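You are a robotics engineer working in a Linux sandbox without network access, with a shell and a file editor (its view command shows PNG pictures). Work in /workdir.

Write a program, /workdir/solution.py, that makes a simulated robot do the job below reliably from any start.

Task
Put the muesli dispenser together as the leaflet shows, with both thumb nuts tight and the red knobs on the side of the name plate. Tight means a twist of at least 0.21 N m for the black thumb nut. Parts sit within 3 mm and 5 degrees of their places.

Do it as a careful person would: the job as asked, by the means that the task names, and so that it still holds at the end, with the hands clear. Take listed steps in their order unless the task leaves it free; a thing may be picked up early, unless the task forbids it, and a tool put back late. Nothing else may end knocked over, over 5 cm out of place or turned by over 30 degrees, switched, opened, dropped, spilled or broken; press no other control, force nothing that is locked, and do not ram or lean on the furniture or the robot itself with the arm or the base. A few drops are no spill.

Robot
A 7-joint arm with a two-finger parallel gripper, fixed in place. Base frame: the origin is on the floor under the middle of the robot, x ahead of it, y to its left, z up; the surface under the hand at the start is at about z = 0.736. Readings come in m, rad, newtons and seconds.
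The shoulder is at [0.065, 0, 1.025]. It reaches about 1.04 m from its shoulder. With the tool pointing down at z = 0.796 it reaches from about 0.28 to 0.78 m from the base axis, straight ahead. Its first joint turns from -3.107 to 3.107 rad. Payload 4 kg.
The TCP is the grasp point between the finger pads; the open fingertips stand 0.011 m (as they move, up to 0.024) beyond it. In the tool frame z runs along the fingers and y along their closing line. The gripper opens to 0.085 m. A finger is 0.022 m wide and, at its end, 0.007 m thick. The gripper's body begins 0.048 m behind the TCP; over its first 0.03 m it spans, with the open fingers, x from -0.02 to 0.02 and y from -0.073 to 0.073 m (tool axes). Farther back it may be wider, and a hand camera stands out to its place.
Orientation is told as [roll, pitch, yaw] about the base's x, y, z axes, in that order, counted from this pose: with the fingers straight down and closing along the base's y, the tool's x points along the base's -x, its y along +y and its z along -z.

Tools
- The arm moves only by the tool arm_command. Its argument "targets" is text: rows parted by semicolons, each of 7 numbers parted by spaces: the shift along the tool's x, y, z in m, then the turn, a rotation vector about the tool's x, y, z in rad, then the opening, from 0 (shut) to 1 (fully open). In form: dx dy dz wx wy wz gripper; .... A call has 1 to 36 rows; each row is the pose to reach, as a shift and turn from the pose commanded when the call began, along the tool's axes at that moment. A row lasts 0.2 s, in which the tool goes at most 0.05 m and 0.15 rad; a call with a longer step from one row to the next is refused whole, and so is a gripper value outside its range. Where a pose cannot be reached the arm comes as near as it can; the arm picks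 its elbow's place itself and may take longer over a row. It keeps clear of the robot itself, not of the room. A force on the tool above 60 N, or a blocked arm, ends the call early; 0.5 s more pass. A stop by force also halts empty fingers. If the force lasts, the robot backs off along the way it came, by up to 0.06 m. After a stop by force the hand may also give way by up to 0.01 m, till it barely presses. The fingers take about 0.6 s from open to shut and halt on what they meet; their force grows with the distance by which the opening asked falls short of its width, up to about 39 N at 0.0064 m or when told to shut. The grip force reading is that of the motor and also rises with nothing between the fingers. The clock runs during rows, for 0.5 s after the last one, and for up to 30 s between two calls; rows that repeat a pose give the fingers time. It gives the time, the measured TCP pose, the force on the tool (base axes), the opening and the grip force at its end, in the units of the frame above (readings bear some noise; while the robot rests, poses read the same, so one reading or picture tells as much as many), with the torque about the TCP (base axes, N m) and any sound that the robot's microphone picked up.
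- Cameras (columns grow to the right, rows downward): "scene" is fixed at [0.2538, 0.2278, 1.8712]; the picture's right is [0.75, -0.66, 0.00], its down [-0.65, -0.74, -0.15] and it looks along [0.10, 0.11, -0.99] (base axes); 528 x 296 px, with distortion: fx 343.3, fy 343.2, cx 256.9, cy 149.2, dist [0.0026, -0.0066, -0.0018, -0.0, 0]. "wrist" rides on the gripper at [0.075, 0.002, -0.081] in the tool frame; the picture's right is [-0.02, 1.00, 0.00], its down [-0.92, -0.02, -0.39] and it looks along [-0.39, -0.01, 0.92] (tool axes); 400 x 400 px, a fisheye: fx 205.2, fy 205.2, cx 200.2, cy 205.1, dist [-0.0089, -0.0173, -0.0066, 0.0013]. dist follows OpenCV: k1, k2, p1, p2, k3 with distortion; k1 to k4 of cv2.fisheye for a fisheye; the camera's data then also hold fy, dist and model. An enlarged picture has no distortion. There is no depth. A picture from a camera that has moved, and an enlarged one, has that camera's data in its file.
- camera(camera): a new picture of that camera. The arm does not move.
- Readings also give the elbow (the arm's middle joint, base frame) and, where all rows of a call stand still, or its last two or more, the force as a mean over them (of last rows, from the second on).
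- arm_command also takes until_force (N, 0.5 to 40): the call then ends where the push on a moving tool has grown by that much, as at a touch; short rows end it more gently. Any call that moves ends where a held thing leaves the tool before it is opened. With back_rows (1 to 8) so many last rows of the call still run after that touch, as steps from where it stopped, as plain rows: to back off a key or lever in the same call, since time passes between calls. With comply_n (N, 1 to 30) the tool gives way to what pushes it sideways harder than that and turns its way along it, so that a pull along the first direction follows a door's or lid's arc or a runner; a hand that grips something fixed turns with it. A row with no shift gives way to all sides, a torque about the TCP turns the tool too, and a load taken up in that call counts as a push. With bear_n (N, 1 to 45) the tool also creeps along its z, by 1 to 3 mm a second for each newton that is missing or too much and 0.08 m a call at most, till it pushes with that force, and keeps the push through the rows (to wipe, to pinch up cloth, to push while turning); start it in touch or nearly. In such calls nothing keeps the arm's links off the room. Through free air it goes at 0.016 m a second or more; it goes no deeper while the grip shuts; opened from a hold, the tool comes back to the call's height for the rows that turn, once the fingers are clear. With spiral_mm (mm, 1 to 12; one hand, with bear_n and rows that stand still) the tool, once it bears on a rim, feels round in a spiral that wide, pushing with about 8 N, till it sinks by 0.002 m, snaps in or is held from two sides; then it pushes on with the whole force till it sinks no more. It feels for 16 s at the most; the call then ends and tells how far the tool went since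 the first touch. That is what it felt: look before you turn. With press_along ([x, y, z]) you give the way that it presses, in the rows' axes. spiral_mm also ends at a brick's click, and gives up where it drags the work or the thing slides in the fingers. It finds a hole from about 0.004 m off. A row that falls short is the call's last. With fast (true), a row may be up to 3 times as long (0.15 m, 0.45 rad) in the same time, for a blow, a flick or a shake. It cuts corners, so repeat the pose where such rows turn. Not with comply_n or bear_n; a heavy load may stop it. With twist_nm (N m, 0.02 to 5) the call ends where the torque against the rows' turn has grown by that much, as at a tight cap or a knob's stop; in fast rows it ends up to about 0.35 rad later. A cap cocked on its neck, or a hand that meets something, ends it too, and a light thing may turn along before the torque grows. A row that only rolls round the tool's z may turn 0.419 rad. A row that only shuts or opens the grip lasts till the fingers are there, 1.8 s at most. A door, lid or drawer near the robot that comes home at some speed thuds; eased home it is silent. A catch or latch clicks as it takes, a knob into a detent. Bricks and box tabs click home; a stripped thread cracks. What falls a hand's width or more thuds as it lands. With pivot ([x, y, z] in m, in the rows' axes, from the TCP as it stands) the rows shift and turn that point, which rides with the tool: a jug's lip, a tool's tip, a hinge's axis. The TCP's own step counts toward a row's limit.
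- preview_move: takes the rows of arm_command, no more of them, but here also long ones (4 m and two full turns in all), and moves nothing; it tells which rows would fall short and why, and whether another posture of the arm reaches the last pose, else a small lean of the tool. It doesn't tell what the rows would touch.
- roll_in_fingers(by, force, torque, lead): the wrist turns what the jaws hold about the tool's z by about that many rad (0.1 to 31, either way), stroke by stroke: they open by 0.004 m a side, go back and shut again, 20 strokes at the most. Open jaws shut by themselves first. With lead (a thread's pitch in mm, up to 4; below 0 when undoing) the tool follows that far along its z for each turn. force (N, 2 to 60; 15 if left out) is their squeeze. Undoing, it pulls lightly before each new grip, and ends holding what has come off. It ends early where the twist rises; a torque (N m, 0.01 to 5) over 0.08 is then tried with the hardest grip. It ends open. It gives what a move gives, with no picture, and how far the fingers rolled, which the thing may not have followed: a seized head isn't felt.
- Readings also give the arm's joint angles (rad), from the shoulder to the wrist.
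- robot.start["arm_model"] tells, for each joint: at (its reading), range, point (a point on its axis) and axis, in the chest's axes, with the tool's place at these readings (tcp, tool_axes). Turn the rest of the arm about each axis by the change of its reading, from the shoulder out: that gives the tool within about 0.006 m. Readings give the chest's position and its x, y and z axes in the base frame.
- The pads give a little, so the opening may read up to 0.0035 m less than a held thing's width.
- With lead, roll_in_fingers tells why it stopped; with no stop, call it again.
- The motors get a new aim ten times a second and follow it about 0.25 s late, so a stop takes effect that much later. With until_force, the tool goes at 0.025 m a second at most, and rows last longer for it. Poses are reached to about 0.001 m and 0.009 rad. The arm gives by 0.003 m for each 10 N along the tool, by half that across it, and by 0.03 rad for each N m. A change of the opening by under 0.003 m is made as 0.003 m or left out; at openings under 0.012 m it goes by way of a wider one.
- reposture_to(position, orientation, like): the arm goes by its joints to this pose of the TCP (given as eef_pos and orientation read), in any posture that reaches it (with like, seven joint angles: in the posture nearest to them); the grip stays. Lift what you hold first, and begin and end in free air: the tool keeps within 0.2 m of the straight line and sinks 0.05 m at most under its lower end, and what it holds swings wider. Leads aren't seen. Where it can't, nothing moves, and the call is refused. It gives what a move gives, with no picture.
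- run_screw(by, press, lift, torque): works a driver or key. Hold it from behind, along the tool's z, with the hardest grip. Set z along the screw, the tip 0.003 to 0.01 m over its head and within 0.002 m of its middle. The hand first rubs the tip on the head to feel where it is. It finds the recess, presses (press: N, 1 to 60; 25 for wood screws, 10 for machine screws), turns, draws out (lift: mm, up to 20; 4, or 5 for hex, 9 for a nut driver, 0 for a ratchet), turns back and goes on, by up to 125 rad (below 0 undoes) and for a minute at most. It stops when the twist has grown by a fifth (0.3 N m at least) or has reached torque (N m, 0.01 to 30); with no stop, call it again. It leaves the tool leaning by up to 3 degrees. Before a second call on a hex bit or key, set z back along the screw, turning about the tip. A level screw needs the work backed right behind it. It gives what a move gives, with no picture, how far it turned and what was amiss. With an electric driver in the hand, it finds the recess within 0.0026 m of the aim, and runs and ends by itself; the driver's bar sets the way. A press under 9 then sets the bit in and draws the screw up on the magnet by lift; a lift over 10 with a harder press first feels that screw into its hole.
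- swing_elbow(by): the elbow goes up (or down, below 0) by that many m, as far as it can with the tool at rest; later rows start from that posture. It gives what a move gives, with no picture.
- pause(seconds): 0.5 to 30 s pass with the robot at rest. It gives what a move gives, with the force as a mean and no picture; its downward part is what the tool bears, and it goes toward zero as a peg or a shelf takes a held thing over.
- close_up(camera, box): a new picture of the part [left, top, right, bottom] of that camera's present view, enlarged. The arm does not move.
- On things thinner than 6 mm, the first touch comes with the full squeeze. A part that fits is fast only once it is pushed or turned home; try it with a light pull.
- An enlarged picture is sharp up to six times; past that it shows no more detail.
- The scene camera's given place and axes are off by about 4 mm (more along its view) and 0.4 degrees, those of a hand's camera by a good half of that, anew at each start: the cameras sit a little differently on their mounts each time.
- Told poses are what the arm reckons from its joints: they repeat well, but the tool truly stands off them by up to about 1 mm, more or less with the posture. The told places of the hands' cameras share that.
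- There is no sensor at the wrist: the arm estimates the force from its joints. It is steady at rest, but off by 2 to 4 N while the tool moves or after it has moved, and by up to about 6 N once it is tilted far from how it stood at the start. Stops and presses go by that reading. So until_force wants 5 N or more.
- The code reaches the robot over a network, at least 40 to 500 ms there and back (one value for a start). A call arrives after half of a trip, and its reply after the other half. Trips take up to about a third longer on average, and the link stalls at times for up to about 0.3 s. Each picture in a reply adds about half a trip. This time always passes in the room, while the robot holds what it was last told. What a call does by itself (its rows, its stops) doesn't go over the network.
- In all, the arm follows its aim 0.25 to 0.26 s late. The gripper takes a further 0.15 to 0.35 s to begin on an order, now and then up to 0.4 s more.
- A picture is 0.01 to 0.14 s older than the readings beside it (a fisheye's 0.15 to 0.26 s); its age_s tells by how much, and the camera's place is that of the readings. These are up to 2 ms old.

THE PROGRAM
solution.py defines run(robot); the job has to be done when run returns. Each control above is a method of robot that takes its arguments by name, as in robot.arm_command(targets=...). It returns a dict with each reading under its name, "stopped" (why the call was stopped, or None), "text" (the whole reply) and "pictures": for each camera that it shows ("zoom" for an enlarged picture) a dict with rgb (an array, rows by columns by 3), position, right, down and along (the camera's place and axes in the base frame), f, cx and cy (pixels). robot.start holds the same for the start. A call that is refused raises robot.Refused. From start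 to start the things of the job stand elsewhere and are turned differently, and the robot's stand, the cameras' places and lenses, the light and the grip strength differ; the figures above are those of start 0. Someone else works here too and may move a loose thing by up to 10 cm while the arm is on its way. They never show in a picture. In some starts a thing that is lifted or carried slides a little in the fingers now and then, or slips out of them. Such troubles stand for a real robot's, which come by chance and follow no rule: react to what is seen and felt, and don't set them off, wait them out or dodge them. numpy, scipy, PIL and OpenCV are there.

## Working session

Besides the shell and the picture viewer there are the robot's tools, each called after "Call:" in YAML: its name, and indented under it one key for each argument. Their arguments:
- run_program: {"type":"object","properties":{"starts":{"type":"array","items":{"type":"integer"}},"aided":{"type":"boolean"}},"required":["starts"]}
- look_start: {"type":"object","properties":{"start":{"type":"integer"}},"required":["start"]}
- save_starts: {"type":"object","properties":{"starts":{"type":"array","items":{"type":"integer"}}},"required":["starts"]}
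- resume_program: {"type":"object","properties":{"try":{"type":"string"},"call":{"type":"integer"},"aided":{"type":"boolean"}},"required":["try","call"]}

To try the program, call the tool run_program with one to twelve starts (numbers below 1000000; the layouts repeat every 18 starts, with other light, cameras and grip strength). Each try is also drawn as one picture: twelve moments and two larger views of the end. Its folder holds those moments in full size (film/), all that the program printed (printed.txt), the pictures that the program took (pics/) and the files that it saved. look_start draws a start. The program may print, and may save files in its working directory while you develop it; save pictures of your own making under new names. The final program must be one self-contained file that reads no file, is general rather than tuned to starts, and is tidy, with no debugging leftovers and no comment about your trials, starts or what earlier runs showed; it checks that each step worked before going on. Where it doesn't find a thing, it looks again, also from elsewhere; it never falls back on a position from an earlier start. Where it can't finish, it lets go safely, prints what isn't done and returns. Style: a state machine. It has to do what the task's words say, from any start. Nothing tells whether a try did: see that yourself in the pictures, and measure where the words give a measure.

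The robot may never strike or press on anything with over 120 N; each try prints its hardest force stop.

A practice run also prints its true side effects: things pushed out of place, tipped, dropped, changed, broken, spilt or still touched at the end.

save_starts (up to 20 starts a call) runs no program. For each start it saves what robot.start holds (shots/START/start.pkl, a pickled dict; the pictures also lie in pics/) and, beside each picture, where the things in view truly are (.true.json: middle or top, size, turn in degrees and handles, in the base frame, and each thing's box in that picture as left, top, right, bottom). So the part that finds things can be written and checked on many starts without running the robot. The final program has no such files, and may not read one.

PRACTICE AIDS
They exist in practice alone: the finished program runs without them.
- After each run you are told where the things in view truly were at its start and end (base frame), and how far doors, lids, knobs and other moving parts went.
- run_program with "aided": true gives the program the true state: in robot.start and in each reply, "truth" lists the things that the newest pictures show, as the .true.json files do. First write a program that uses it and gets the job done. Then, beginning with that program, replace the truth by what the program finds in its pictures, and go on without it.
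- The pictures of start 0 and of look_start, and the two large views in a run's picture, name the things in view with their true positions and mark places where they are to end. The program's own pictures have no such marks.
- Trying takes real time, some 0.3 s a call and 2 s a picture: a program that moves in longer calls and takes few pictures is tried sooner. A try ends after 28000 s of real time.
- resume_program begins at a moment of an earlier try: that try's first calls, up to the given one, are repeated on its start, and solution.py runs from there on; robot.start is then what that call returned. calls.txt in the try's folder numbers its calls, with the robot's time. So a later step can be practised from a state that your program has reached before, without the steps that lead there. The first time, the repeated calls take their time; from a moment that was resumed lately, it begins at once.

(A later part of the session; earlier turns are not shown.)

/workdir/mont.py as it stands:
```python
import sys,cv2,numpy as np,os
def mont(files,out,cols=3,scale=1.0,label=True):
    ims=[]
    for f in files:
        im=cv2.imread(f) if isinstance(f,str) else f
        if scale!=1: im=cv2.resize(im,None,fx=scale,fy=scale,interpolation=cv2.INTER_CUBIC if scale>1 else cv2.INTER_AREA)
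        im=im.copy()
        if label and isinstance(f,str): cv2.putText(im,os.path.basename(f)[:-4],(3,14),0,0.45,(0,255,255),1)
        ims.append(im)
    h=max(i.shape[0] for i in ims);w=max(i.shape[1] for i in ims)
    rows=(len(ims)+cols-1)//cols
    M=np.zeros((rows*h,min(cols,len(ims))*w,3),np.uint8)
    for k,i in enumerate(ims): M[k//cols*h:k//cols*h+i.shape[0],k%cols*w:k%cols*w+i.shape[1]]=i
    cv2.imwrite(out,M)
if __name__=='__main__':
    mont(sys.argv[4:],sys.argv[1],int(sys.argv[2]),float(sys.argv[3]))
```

View /workdir/tmp/a.png

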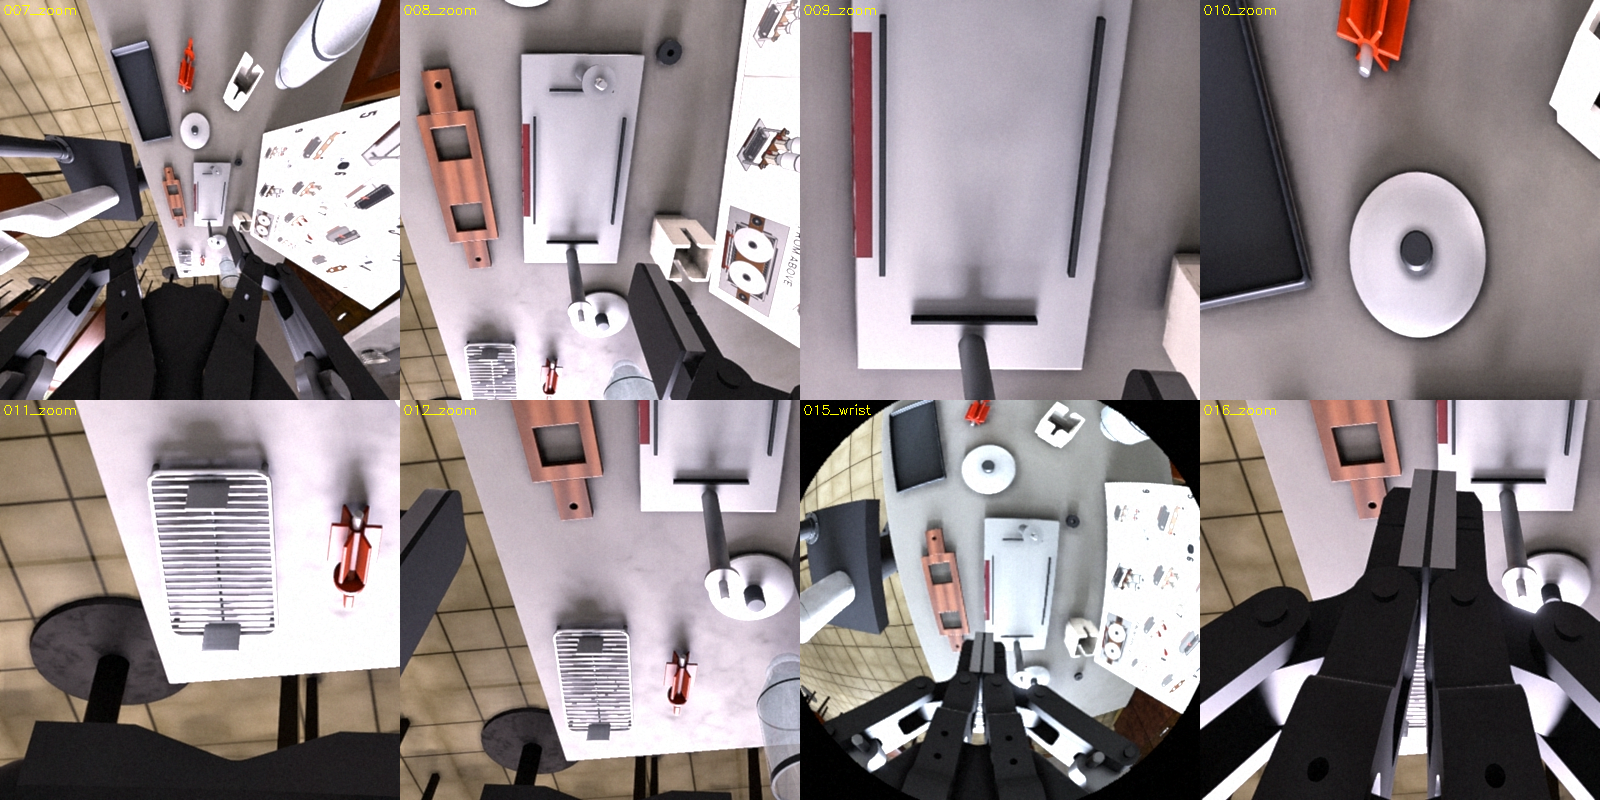

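View /workdir/tmp/b.png

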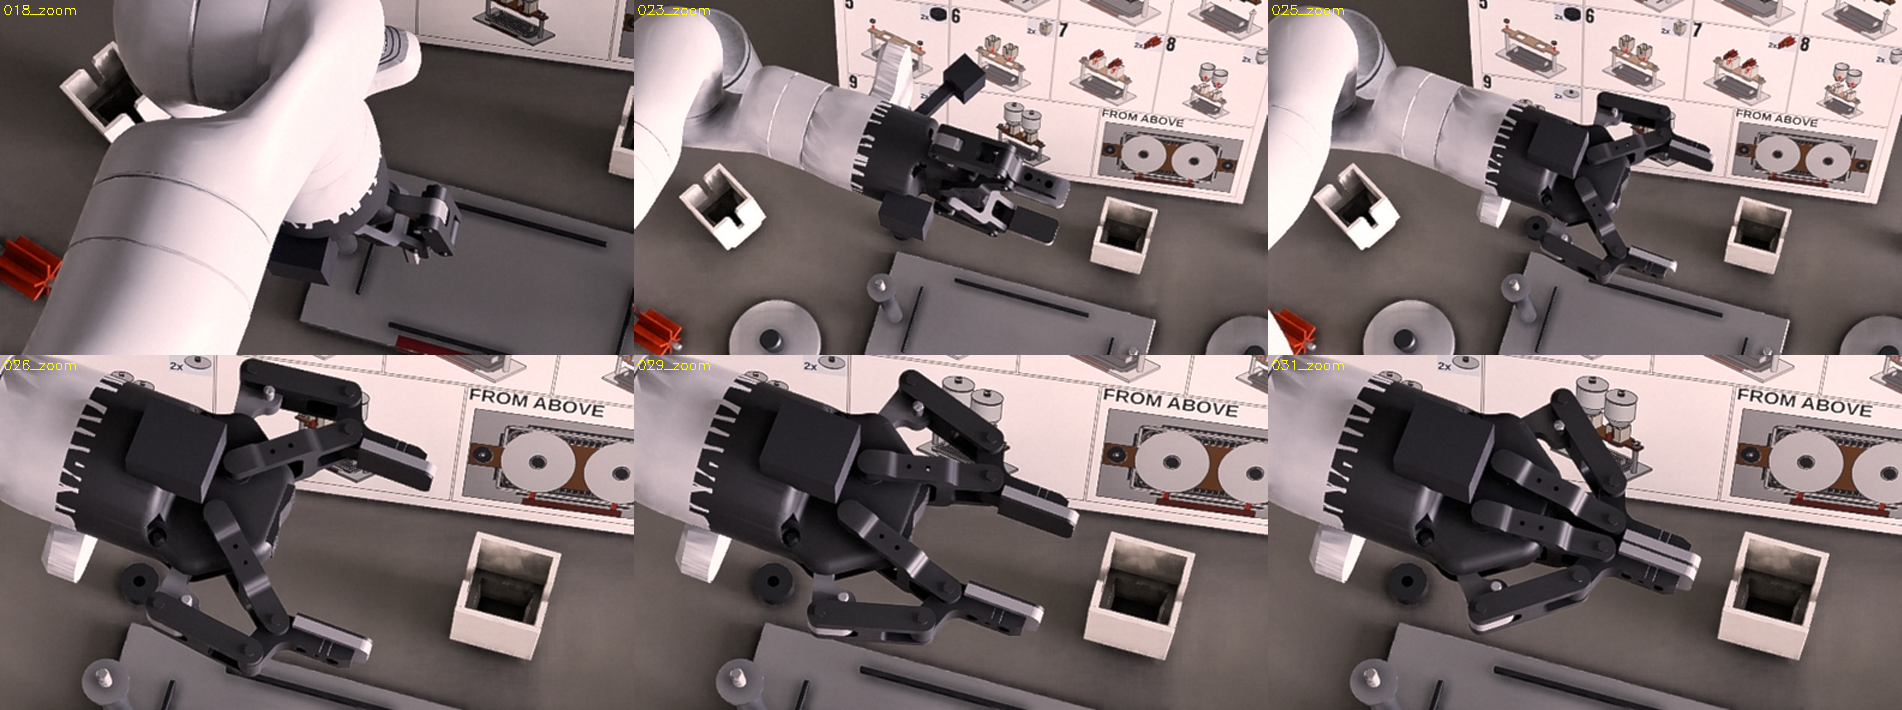

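```bash
cd /workdir; mkdir -p src; python3 - <<'E'
import pickle,numpy as np
for s in (0,5,11):
    d=pickle.load(open(f'shots/{s}/start.pkl','rb'));m=d['arm_model']
    from scipy.spatial.transform import Rotation as Rot
    P=np.array(m['point']);A=np.array(m['axis']);q=-np.array(m['at'])
    T=np.eye(4);out=[]
    for p,a,x in zip(P,A,q):
        out.append((T[:3,:3]@p+T[:3,3],T[:3,:3]@a))
        R=Rot.from_rotvec(a/np.linalg.norm(a)*x).as_matrix();M=np.eye(4);M[:3,:3]=R;M[:3,3]=p-R@p;T=T@M
    print(s)
    for p,a in out: print(p.round(4),a.round(3))
    print((T[:3,:3]@m['tcp']+T[:3,3]).round(4),(T[:3,:3]@np.array(m['tool_axes']).T).round(3).tolist())
R0=np.diag([-1.,1,-1])
for s in range(18):
    d=pickle.load(open(f'shots/{s}/start.pkl','rb'));w=d['pictures']['wrist']
    R=Rot.from_euler('xyz',d['orientation']).as_matrix()@R0
    print(s,(R.T@(w['position']-d['eef_pos'])).round(4),(R.T@w['along']).round(3),(R.T@w['right']).round(3),w['cx'],w['cy'])
E
```

```text
0
[ 0.06    0.     -0.1284] [0. 0. 1.]
[ 0.06   -0.0054  0.    ] [-0.  1.  0.]
[ 0.06   -0.0117  0.2104] [ 0. -0. -1.]
[ 0.06   -0.0054  0.4208] [-0.  1. -0.]
[0.0599 0.001  0.6292] [ 0. -0. -1.]
[0.0599 0.0012 0.7352] [-0.  1. -0.]
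[0.0599 0.0014 0.9027] [ 0. -0. -1.]
[0.0599 0.0014 1.0447] [[-1.0, 0.0, -0.0], [-0.0, -1.0, 0.0], [-0.0, 0.0, 1.0]]
5
[ 0.06    0.     -0.1284] [0. 0. 1.]
[ 0.06   -0.0053  0.    ] [0. 1. 0.]
[ 0.06   -0.0118  0.2104] [-0.  0. -1.]
[ 0.06   -0.0054  0.4208] [-0.  1. -0.]
[0.0601 0.001  0.6292] [-0. -0. -1.]
[0.06   0.0012 0.7351] [-0.  1. -0.]
[0.06   0.0014 0.9026] [ 0. -0. -1.]
[0.0598 0.0014 1.0446] [[-1.0, 0.0, -0.0], [-0.0, -1.0, 0.0], [-0.0, 0.0, 1.0]]
11
[ 0.06    0.     -0.1284] [0. 0. 1.]
[ 0.06   -0.0054  0.    ] [0. 1. 0.]
[ 0.06   -0.0118  0.2104] [ 0.  0. -1.]
[ 0.0599 -0.0054  0.4208] [ 0.  1. -0.]
[0.0599 0.001  0.6292] [ 0.  0. -1.]
[0.0598 0.0012 0.7352] [ 0.  1. -0.]
[0.0599 0.0014 0.9027] [ 0. -0. -1.]
[0.0599 0.0014 1.0447] [[-1.0, -0.0, -0.0], [0.0, -1.0, 0.0], [-0.0, 0.0, 1.0]]
0 [ 0.0774  0.0016 -0.0803] [-0.387 -0.01   0.922] [-0.024  1.     0.001] 200.2 205.1
1 [ 0.0788 -0.0046 -0.0826] [-0.409 -0.005  0.912] [0.017 1.    0.013] 205.6 204.3
2 [ 0.0768 -0.0029 -0.0841] [-0.379  0.024  0.925] [ 0.025  1.    -0.016] 199.0 211.0
3 [ 0.0828  0.0007 -0.0826] [-0.403  0.005  0.915] [0.039 0.999 0.012] 199.1 196.6
4 [ 0.0837  0.0011 -0.083 ] [-0.362  0.004  0.932] [0.046 0.999 0.013] 207.7 198.8
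5 [ 0.0788  0.0045 -0.0804] [-0.396  0.04   0.918] [ 0.075  0.997 -0.011] 197.8 195.0
6 [ 0.0813 -0.0057 -0.0851] [-0.467 -0.036  0.884] [-0.042  0.999  0.018] 198.5 197.2
7 [ 0.0832 -0.0013 -0.0821] [-0.464 -0.03   0.885] [0.016 0.999 0.042] 203.0 198.0
8 [ 0.0842 -0.0007 -0.0792] [-0.444  0.056  0.894] [ 0.055  0.998 -0.035] 191.3 201.1
9 [ 0.0792 -0.0038 -0.0862] [-0.378  0.049  0.925] [ 0.041  0.998 -0.036] 199.6 196.0
10 [ 0.0833  0.0008 -0.082 ] [-0.474 -0.069  0.878] [-0.047  0.998  0.053] 195.3 202.3
11 [ 0.0829  0.0045 -0.0851] [-0.487 -0.045  0.872] [-0.027  0.999  0.036] 200.1 193.5
12 [ 0.0788 -0.0017 -0.0843] [-0.369  0.014  0.929] [0.088 0.996 0.02 ] 193.1 196.8
13 [ 0.0803  0.0021 -0.0792] [-0.45  -0.007  0.893] [0.066 0.997 0.041] 197.3 190.4
14 [ 0.0789  0.0025 -0.0828] [-0.382  0.003  0.924] [0.022 1.    0.006] 189.0 197.2
15 [ 0.0844  0.0053 -0.079 ] [-0.442  0.027  0.896] [0.068 0.998 0.003] 194.1 204.5
16 [ 0.0811 -0.0067 -0.0836] [-0.369 -0.038  0.928] [0.078 0.994 0.071] 204.7 195.3
17 [ 0.0804  0.0023 -0.0816] [-0.463 -0.052  0.885] [-0.04   0.998  0.037] 203.9 197.6
```

```bash
cd /workdir; cat > src/a_geom.py <<'E'
import math

import cv2
import numpy as np
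from scipy import fft
from scipy.spatial.transform import Rotation

MM = 0.001
DEG = math.pi / 180
UP = np.array([0.0, 0.0, 1.0])


# ------------------------------------------------------------------ geometry

def unit(v):
    v = np.asarray(v, float)
    return v / np.maximum(np.linalg.norm(v, axis=-1, keepdims=True), 1e-12)


def norm(v):
    return float(np.linalg.norm(v))


def wrap(angle, period=2 * math.pi):
    return (angle + period / 2) % period - period / 2


def turn(vector):
    """Rotation matrix of a rotation vector."""
    return cv2.Rodrigues(np.asarray(vector, float))[0]


def turn_vector(matrix):
    return Rotation.from_matrix(matrix).as_rotvec()


def frame(position=(0, 0, 0), rotation=None):
    pose = np.eye(4)
    pose[:3, 3] = position
    if rotation is not None:
        pose[:3, :3] = rotation
    return pose


def upright(position, yaw=0.0):
    return frame(position, turn(UP * yaw))


def inverse(pose):
    return frame(-pose[:3, :3].T @ pose[:3, 3], pose[:3, :3].T)


def carry(pose, points):
    """Points given in a frame, told in that frame's parent."""
    return np.asarray(points, float) @ pose[:3, :3].T + pose[:3, 3]


def shifted(pose, shift):
    return frame(pose[:3, 3] + shift, pose[:3, :3])


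def raised(pose, height):
    return shifted(pose, UP * height)


def yaw_of(pose):
    return math.atan2(pose[1, 0] - pose[0, 1], pose[0, 0] + pose[1, 1])


def lean_of(pose):
    return math.acos(np.clip(pose[2, 2], -1, 1))


def shortest_turn(start, end):
    """Rotation vector that takes one direction into another."""
    axis = np.cross(start, end)
    return unit(axis) * math.atan2(norm(axis), np.dot(start, end))


def gap_between(a, b):
    """Distance and angle between two poses."""
    return norm(a[:3, 3] - b[:3, 3]), norm(turn_vector(a[:3, :3].T @ b[:3, :3]))


def blend(a, b, share):
    spin = turn_vector(a[:3, :3].T @ b[:3, :3])
    return frame(a[:3, 3] + share * (b[:3, 3] - a[:3, 3]), a[:3, :3] @ turn(spin * share))

E
cat > dev/x1.py <<'E'
import json,time
SHOULDER=np.array([0.06,0,1.025]); HAND_DOWN=np.diag([1.,-1,-1])
def polar_of(pose):
    d=pose[:3,3]-SHOULDER; az=math.atan2(d[1],d[0]); L=turn(-UP*az)@pose[:3,:3]
    lean=shortest_turn(-UP,L[:,2]); S=turn(-lean)@L
    return np.array([az,math.hypot(d[0],d[1]),pose[2,3],lean[0],lean[1],math.atan2(S[1,0],S[0,0])])
def pose_of(q):
    az,r,z,lx,ly,spin=q
    return frame([SHOULDER[0]+r*math.cos(az),r*math.sin(az),z],turn(UP*az)@turn([lx,ly,0])@turn(UP*spin)@HAND_DOWN)
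def joints_for(pose):
    w=pose[:3,3]-0.3095*pose[:3,2]-SHOULDER; d=norm(w); a,b=0.4208,0.3143
    if not 0.27<d<0.725: return None
    q4=math.pi-math.acos((a*a+b*b-d*d)/(2*a*b)); q2=math.acos(w[2]/d)-math.acos((a*a+d*d-b*b)/(2*a*d)); q1=math.atan2(w[1],w[0])
    L=(turn(UP*q1)@turn([0,q2+q4,0])).T@pose[:3,:3]@np.diag([-1.,-1,1])
    q6=math.acos(np.clip(L[2,2],-1,1)); q5=-math.atan2(L[1,2],L[0,2]); q7=-math.atan2(L[2,1],-L[2,0])
    return np.array([q1,q2,0,q4,q5,q6,q7])
R0=np.diag([-1.,1,-1])
def rpose(r): return frame(r['eef_pos'],Rotation.from_euler('xyz',r['orientation']).as_matrix()@R0)
class A:
    def __init__(s,robot):
        s.r=robot; s.last=robot.pause(seconds=0.5); s.T=rpose(s.last); s.g=1.0
        s.w=w=robot.camera(camera='wrist')['pictures']['wrist']
        s.C=inverse(s.T)@frame(w['position'],np.array([w['right'],w['down'],w['along']]).T)
        s.sc=robot.camera(camera='scene')['pictures']['scene']; s.log=open('log.txt','w'); s.pics=[]
    def rows(s,poses,g=None,**kw):
        g=s.g if g is None else g; s.g=g
        while poses:
            I=inverse(s.T); rows=[]
            for P in poses[:36]:
                D=I@P; w=turn_vector(D[:3,:3])
                if norm(w)>2.9: break
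                rows.append(' '.join('%.5f'%x for x in [*D[:3,3],*w,g]))
            P=poses[len(rows)-1]; poses=poses[len(rows):]
            r=s.r.arm_command(targets='; '.join(rows),**kw); s.last=r; s.T=rpose(r)
            print('go',len(rows),r['time'],np.round((s.T-P)[:3,3]*1e3,1),round(gap_between(s.T,P)[1]*1e3,1),r['stopped'],r['joint angles'],None if joints_for(P) is None else joints_for(P).round(2),r['wrist_force'],r['torque'],r['gripper_width'],file=s.log,flush=True)
            if r['stopped']: break
        return r
    def swing(s,*goals):
        poses=[];T=s.T
        for G in goals:
            a,b=polar_of(T),polar_of(G); n=1
            while True:
                ps=[pose_of(a+(b-a)*k/n) for k in range(n+1)]
                if all(gap_between(x,y)[0]<0.045 and gap_between(x,y)[1]<0.135 for x,y in zip(ps,ps[1:])): break
                n+=1
            poses+=ps[1:];T=G
        return s.rows(poses+[T]*3)
    def line(s,G,step=0.03,hold=2,**kw):
        d,a=gap_between(s.T,G); n=int(max(1,np.ceil(d/step),np.ceil(a/0.13)))
        return s.rows([blend(s.T,G,k/n) for k in range(1,n+1)]+[G]*hold,**kw)
    def zoom(s,X,rad,cam='wrist',tag=''):
        if cam=='wrist':
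            c=carry(inverse(s.T@s.C),X); w=s.w
            th=np.arctan2(np.hypot(c[0],c[1]),c[2]); k=w['dist']; td=th*(1+k[0]*th**2+k[1]*th**4+k[2]*th**6+k[3]*th**8)
            u=np.array([w['cx'],w['cy']])+w['f']*td*c[:2]/np.hypot(c[0],c[1]); h=np.ones(2)*w['f']*math.atan(rad/norm(c))
        else:
            w=s.sc; c=np.array([w['right'],w['down'],w['along']])@(np.array(X)-w['position']); u=np.array([w['cx'],w['cy']])+w['f']*c[:2]/c[2]; h=np.ones(2)*w['f']*rad/c[2]
        box=[int(round(x)) for x in [*(u-h),*(u+h)]]
        try: r=s.r.close_up(camera=cam,box=box)
        except s.r.Refused as e:
            print('refused',box,e); return
        s.pics.append(dict(r['pictures']['zoom'],tool=s.T,tag=tag,cam=cam,width=s.last['gripper_width']))
        return r
    def save(s):
        import pickle; pickle.dump(dict(pics=s.pics,truth=s.r.start.get('truth')),open('data.pkl','wb'))
SPH=np.array([[0,0,0.01,0.016],[0,.047,0,.016],[0,-.047,0,.016],[0,.055,-.035,.025],[0,-.055,-.035,.025],[0,.05,-.075,.03],[0,-.05,-.075,.03],[0,0,-.09,.045],[.085,0,-.095,.035],[-.075,0,-.09,.035],[0,0,-.14,.045],[-.05,0.02,-.15,.03],[-.05,-0.02,-.15,.03],[0,0,-.19,.045],[0,0,-.25,.055],[0,0,-.31,.065]])
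def clear(T,things,z0):
    P=carry(T,SPH[:,:3]); d=(P[:,2]-z0-SPH[:,3]).min()
    for t in things:
        q=np.abs(carry(inverse(upright(t['centre'],t['yaw']*DEG)),P))-np.array(t['size'])/2
        d=min(d,(np.linalg.norm(np.maximum(q,0),axis=1)-SPH[:,3]).min())
    return d
def view(a,X,az,el,dist,things,z0):
    d=-np.array([math.cos(az)*math.cos(el),math.sin(az)*math.cos(el),math.sin(el)]); best=None
    for off in (0,-0.2,0.2,0.4):
      c=np.array([0,math.sin(off),math.cos(off)])
      for roll in np.arange(0,6.28,0.2):
        Rc=turn(d*roll)@turn(shortest_turn(c,d)); T=frame(X-d*dist,Rc)@inverse(a.C)
        q=joints_for(T); H=raised(T,max(0,z0+0.3-T[2,3])); q2=joints_for(H); pl=polar_of(T)
        if q is None or q2 is None: continue
        if any(abs(x[6])>2.6 or not 0.4<x[5]<1.9 or abs(x[4])>1.5 for x in(q,q2)) or abs(pl[5])>2.7: continue
        if min(clear(blend(T,H,k/4),things,z0) for k in range(5))<0.015: continue
        cost=norm(pl[3:5])+abs(off)*1.2+0.1*abs(pl[5]-polar_of(a.T)[5])
        if best is None or cost<best[0]: best=(cost,T,H)
    if best is None: return False
    a.swing(raised(a.T,max(0,z0+0.3-a.T[2,3])),best[2],best[1]); return True
E
cat src/a_geom.py dev/x1.py > solution.py; cat >> solution.py <<'E'
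def run(robot):
    a=A(robot)
    things=robot.start['truth']+[{'name': 'muesli dispenser leaflet', 'centre': [0.814, 0.078, 0.882], 'size': [0.455, 0.208, 0.287], 'yaw': -79.0}]
    T={}
    for t in things: T.setdefault(t['name'].split()[-1],[]).append(t)
    z0=0.739
    plan=[('base',0,0.3,0.17),('pan',0,0.22,0.125),('grate',0,0.22,0.12),('deck',0,0.26,0.16),('chute',0,0.2,0.06),('wheel',1,0.18,0.056),('hopper',1,0.24,0.09),('lid',1,0.19,0.06),('nut',1,0.16,0.025)]
    for name,i,dist,rad in plan:
        t=T[name][i]; X=np.array(t['centre']); y=t['yaw']*DEG; got=[]
        for az,el in [(0,89),(45,50),(135,50),(225,50),(315,50),(0,15),(90,15),(180,15),(270,15)]:
            for e in (el,el+12):
                if e<90 and view(a,X,y+az*DEG,e*DEG,dist,things,z0):
                    a.zoom(X,rad,tag=name); got.append((az,e))
                    if rad>0.1:
                        F=upright([X[0],X[1],z0],y); L=t['size'][0]/2
                        for sx in (-1,1):
                            a.zoom(carry(F,[sx*(L-0.04),0,0.01]),0.07,tag=name)
                            if name=='base': a.zoom(carry(F,[sx*0.128,0,0.125]),0.03,tag='post')
                    break
        print(name,got)
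    a.save()
E
```

```text
(no output)
```

Call:
run_program:
  starts: [5]
  aided: true

```text
start 5: the program ran to its end; ended at 393 s after 194 calls; force stops 0; side effects: none; picture: runs/005_start5/film.png
truly, at the start (base frame, m): muesli dispenser base middle [0.512, 0.026, 0.809], turned -86.0 degrees; crumb pan middle [0.276, 0.331, 0.747], turned 105.0 degrees; wire grate middle [0.412, -0.406, 0.754], turned 95.0 degrees; dispenser deck middle [0.359, -0.002, 0.743], turned -79.0 degrees; portion chute middle [0.544, 0.361, 0.781], turned 154.0 degrees; paddle wheel middle [0.4, 0.402, 0.756], turned 168.0 degrees; muesli hopper middle [0.678, 0.421, 0.803], turned -132.0 degrees; muesli hopper lid middle [0.43, 0.265, 0.756], turned -78.0 degrees; portion chute middle [0.658, -0.053, 0.781], turned -176.0 degrees; paddle wheel middle [0.518, -0.382, 0.756], turned 0.0 degrees; muesli hopper middle [0.655, -0.364, 0.803], turned 16.0 degrees; muesli hopper lid middle [0.586, -0.227, 0.756], turned -71.0 degrees; black thumb nut middle [0.6, 0.182, 0.746], turned 9.0 degrees; black thumb nut middle [0.723, -0.223, 0.746], turned -176.0 degrees
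truly, at the end (base frame, m): muesli dispenser base middle [0.512, 0.026, 0.809], turned -86.0 degrees; crumb pan middle [0.276, 0.331, 0.747], turned 105.0 degrees; wire grate middle [0.412, -0.406, 0.754], turned 95.0 degrees; dispenser deck middle [0.359, -0.002, 0.743], turned -79.0 degrees; portion chute middle [0.544, 0.361, 0.781], turned 154.0 degrees; paddle wheel middle [0.4, 0.402, 0.756], turned 168.0 degrees; muesli hopper middle [0.678, 0.421, 0.803], turned -132.0 degrees; muesli hopper lid middle [0.43, 0.265, 0.756], turned -78.0 degrees; portion chute middle [0.658, -0.053, 0.781], turned -176.0 degrees; paddle wheel middle [0.518, -0.382, 0.756], turned 0.0 degrees; muesli hopper middle [0.655, -0.364, 0.803], turned 16.0 degrees; muesli hopper lid middle [0.586, -0.227, 0.756], turned -71.0 degrees; black thumb nut middle [0.6, 0.182, 0.746], turned 9.0 degrees; black thumb nut middle [0.723, -0.223, 0.746], turned -176.0 degrees; muesli dispenser leaflet middle [0.814, 0.078, 0.882], turned -79.0 degrees
base [(0, 89), (45, 50), (135, 50), (225, 50), (315, 50), (0, 27), (180, 15)]
pan [(0, 89), (45, 50), (225, 50), (315, 50), (0, 27), (90, 15), (180, 15), (270, 27)]
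grate [(0, 89), (135, 50), (225, 50), (315, 50), (0, 15), (90, 15)]
deck [(0, 89), (45, 50), (135, 50), (225, 50), (315, 50), (0, 15), (180, 15)]
chute [(0, 89), (45, 50), (135, 50), (225, 62), (315, 50), (0, 15)]
wheel [(0, 89), (45, 50), (225, 50), (315, 62), (90, 27), (180, 27)]
hopper [(0, 89), (45, 50), (135, 62), (225, 50), (90, 27), (180, 15)]
lid [(0, 89), (45, 50), (135, 50), (315, 50), (270, 27)]
nut [(0, 89), (315, 50)]
```

```bash
cd /workdir; ls runs/005*; head -12 runs/005*/log.txt; cat > dev/dv.py <<'E'
import pickle,sys,cv2,numpy as np,glob
sys.path.insert(0,'/workdir')
from mont import mont
def load(n):
    return pickle.load(open(glob.glob(f'/workdir/runs/{n:03d}_*/**/data.pkl',recursive=True)[0],'rb'))
def show(pics,idx,out,cols=4,scale=1):
    ims=[]
    for i in idx:
        im=cv2.resize(pics[i]['rgb'][:,:,::-1],None,fx=scale,fy=scale,interpolation=cv2.INTER_CUBIC); cv2.putText(im,str(i),(3,16),0,0.55,(0,255,255),2); ims.append(im)
    mont(ims,out,cols)
E
cd dev; python3 -c "
from dv import *
P=load(5)['pics']
tags={}
for i,p in enumerate(P): tags.setdefault(p['tag'],[]).append(i)
print(tags)
show(P,[0,1,2,5,15,16,17,25,26,27,30,31,32,34,29],'../tmp/a.png',5)
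show(P,tags['pan'][0:2]+tags['pan'][3:6:2]+tags['pan'][15:21:2]+tags['grate'][0:2]+tags['grate'][4:5]+tags['grate'][12:18:1][:5],'../tmp/b.png',5)
show(P,tags['chute']+tags['wheel']+tags['nut']+tags['deck'][1:2],'../tmp/c.png',5)
show(P,tags['hopper']+tags['lid'][::4],'../tmp/d.png',4)
"
```

```text
calls.txt
data.pkl
film
film.png
log.txt
pics
printed.txt
solution.py
go 14 5.3 [ 0.2  0.3 -0.6] 4.6 None [-0.105, 0.691, 0.143, 1.087, -0.298, 1.742, 2.559] [-0.17  0.69  0.    1.09 -0.23  1.72  2.5 ] [-1.0, -1.1, 2.4] [0.08, -0.15, -0.14] 0.0851
go 23 11.8 [-0.6 -0.3  0.6] 5.6 None [0.148, 0.806, 0.82, 0.852, -0.661, 1.936, -0.122] [-0.15  0.75  0.    0.82 -0.17  1.82 -0.41] [-0.7, -1.9, 2.5] [0.12, -0.29, -0.1] 0.0851
go 7 13.9 [-0.3 -0.  -0.1] 6.0 None [0.19, 0.852, 0.846, 0.976, -0.674, 1.806, -0.321] [-0.15  0.77  0.    0.96 -0.16  1.66 -0.64] [-1.4, -2.4, 1.4] [0.27, -0.17, -0.1] 0.0851
go 18 19.5 [ 0.8 -0.3  0.4] 8.3 None [0.684, 0.757, 0.721, 1.122, -0.206, 1.562, 0.513] [0.35 0.7  0.   1.1  0.21 1.57 0.2 ] [1.3, -1.8, -0.6] [0.29, 0.2, -0.08] 0.0851
go 20 25.4 [-0.2 -0.5  0.8] 4.3 None [0.75, 0.112, 0.396, 2.011, 0.246, 0.864, 1.721] [0.4  0.12 0.   2.   0.32 0.87 1.64] [-0.8, -0.8, 1.1] [0.1, -0.18, 0.09] 0.0851
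go 24 32.3 [0.5 0.4 0.2] 5.5 None [0.639, 0.094, 0.784, 1.829, -0.176, 1.073, -0.44] [-0.07  0.09  0.    1.81 -0.09  1.06 -0.54] [-1.5, -0.8, 2.0] [0.06, -0.25, -0.09] 0.0851
go 18 36.5 [-0.4  0.5 -0.6] 11.8 None [0.48, 0.276, 1.028, 1.929, -0.604, 1.07, -1.515] [-0.33  0.19  0.    1.9  -0.32  0.94 -1.83] [0.0, -2.7, -0.4] [0.37, -0.18, 0.05] 0.0851
go 14 41.8 [ 0.2 -0.7  0. ] 5.2 None [-0.368, 0.892, 0.431, 1.129, -0.744, 1.773, -0.908] [-0.56  0.87  0.    1.12 -0.5   1.65 -1.07] [-1.0, -1.6, 3.2] [-0.29, -0.18, -0.16] 0.0851
go 25 48.8 [0.  0.2 0.3] 2.8 None [0.527, 0.576, -0.063, 1.162, 0.339, 1.642, 0.532] [0.56 0.57 0.   1.17 0.31 1.63 0.55] [-0.2, -2.5, 0.3] [0.48, -0.06, 0.01] 0.0851
go 11 51.7 [-0.1  0.2 -0.2] 2.3 None [0.654, 0.784, -0.113, 1.484, 0.531, 1.225, 0.504] [0.72 0.78 0.   1.49 0.46 1.2  0.56] [0.8, -1.3, 0.7] [0.28, 0.08, 0.11] 0.0851
go 20 57.9 [0.  0.6 0.1] 2.6 None [0.269, 0.459, -0.417, 2.119, -0.382, 0.599, 1.691] [ 0.59  0.42  0.    2.13 -0.64  0.69  1.95] [-1.9, -0.5, 1.1] [0.03, -0.27, -0.19] 0.0851
go 17 63.0 [-0.2 -0.6  0.1] 5.5 None [0.977, 0.513, -0.501, 2.007, 0.707, 0.881, 0.466] [1.35 0.46 0.   2.02 0.44 0.75 0.73] [-1.2, -1.7, 2.1] [0.2, -0.13, 0.15] 0.0851
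{'base': [0, 1, 3, 5, 6, 8, 10, 11, 13, 15, 16, 18, 20, 21, 23, 25, 26, 28, 30, 31, 33], 'post': [2, 4, 7, 9, 12, 14, 17, 19, 22, 24, 27, 29, 32, 34], 'pan': [35, 36, 37, 38, 39, 40, 41, 42, 43, 44, 45, 46, 47, 48, 49, 50, 51, 52, 53, 54, 55, 56, 57, 58], 'grate': [59, 60, 61, 62, 63, 64, 65, 66, 67, 68, 69, 70, 71, 72, 73, 74, 75, 76], 'deck': [77, 78, 79, 80, 81, 82, 83, 84, 85, 86, 87, 88, 89, 90, 91, 92, 93, 94, 95, 96, 97], 'chute': [98, 99, 100, 101, 102, 103], 'wheel': [104, 105, 106, 107, 108, 109], 'hopper': [110, 111, 112, 113, 114, 115], 'lid': [116, 117, 118, 119, 120], 'nut': [121, 122]}
```

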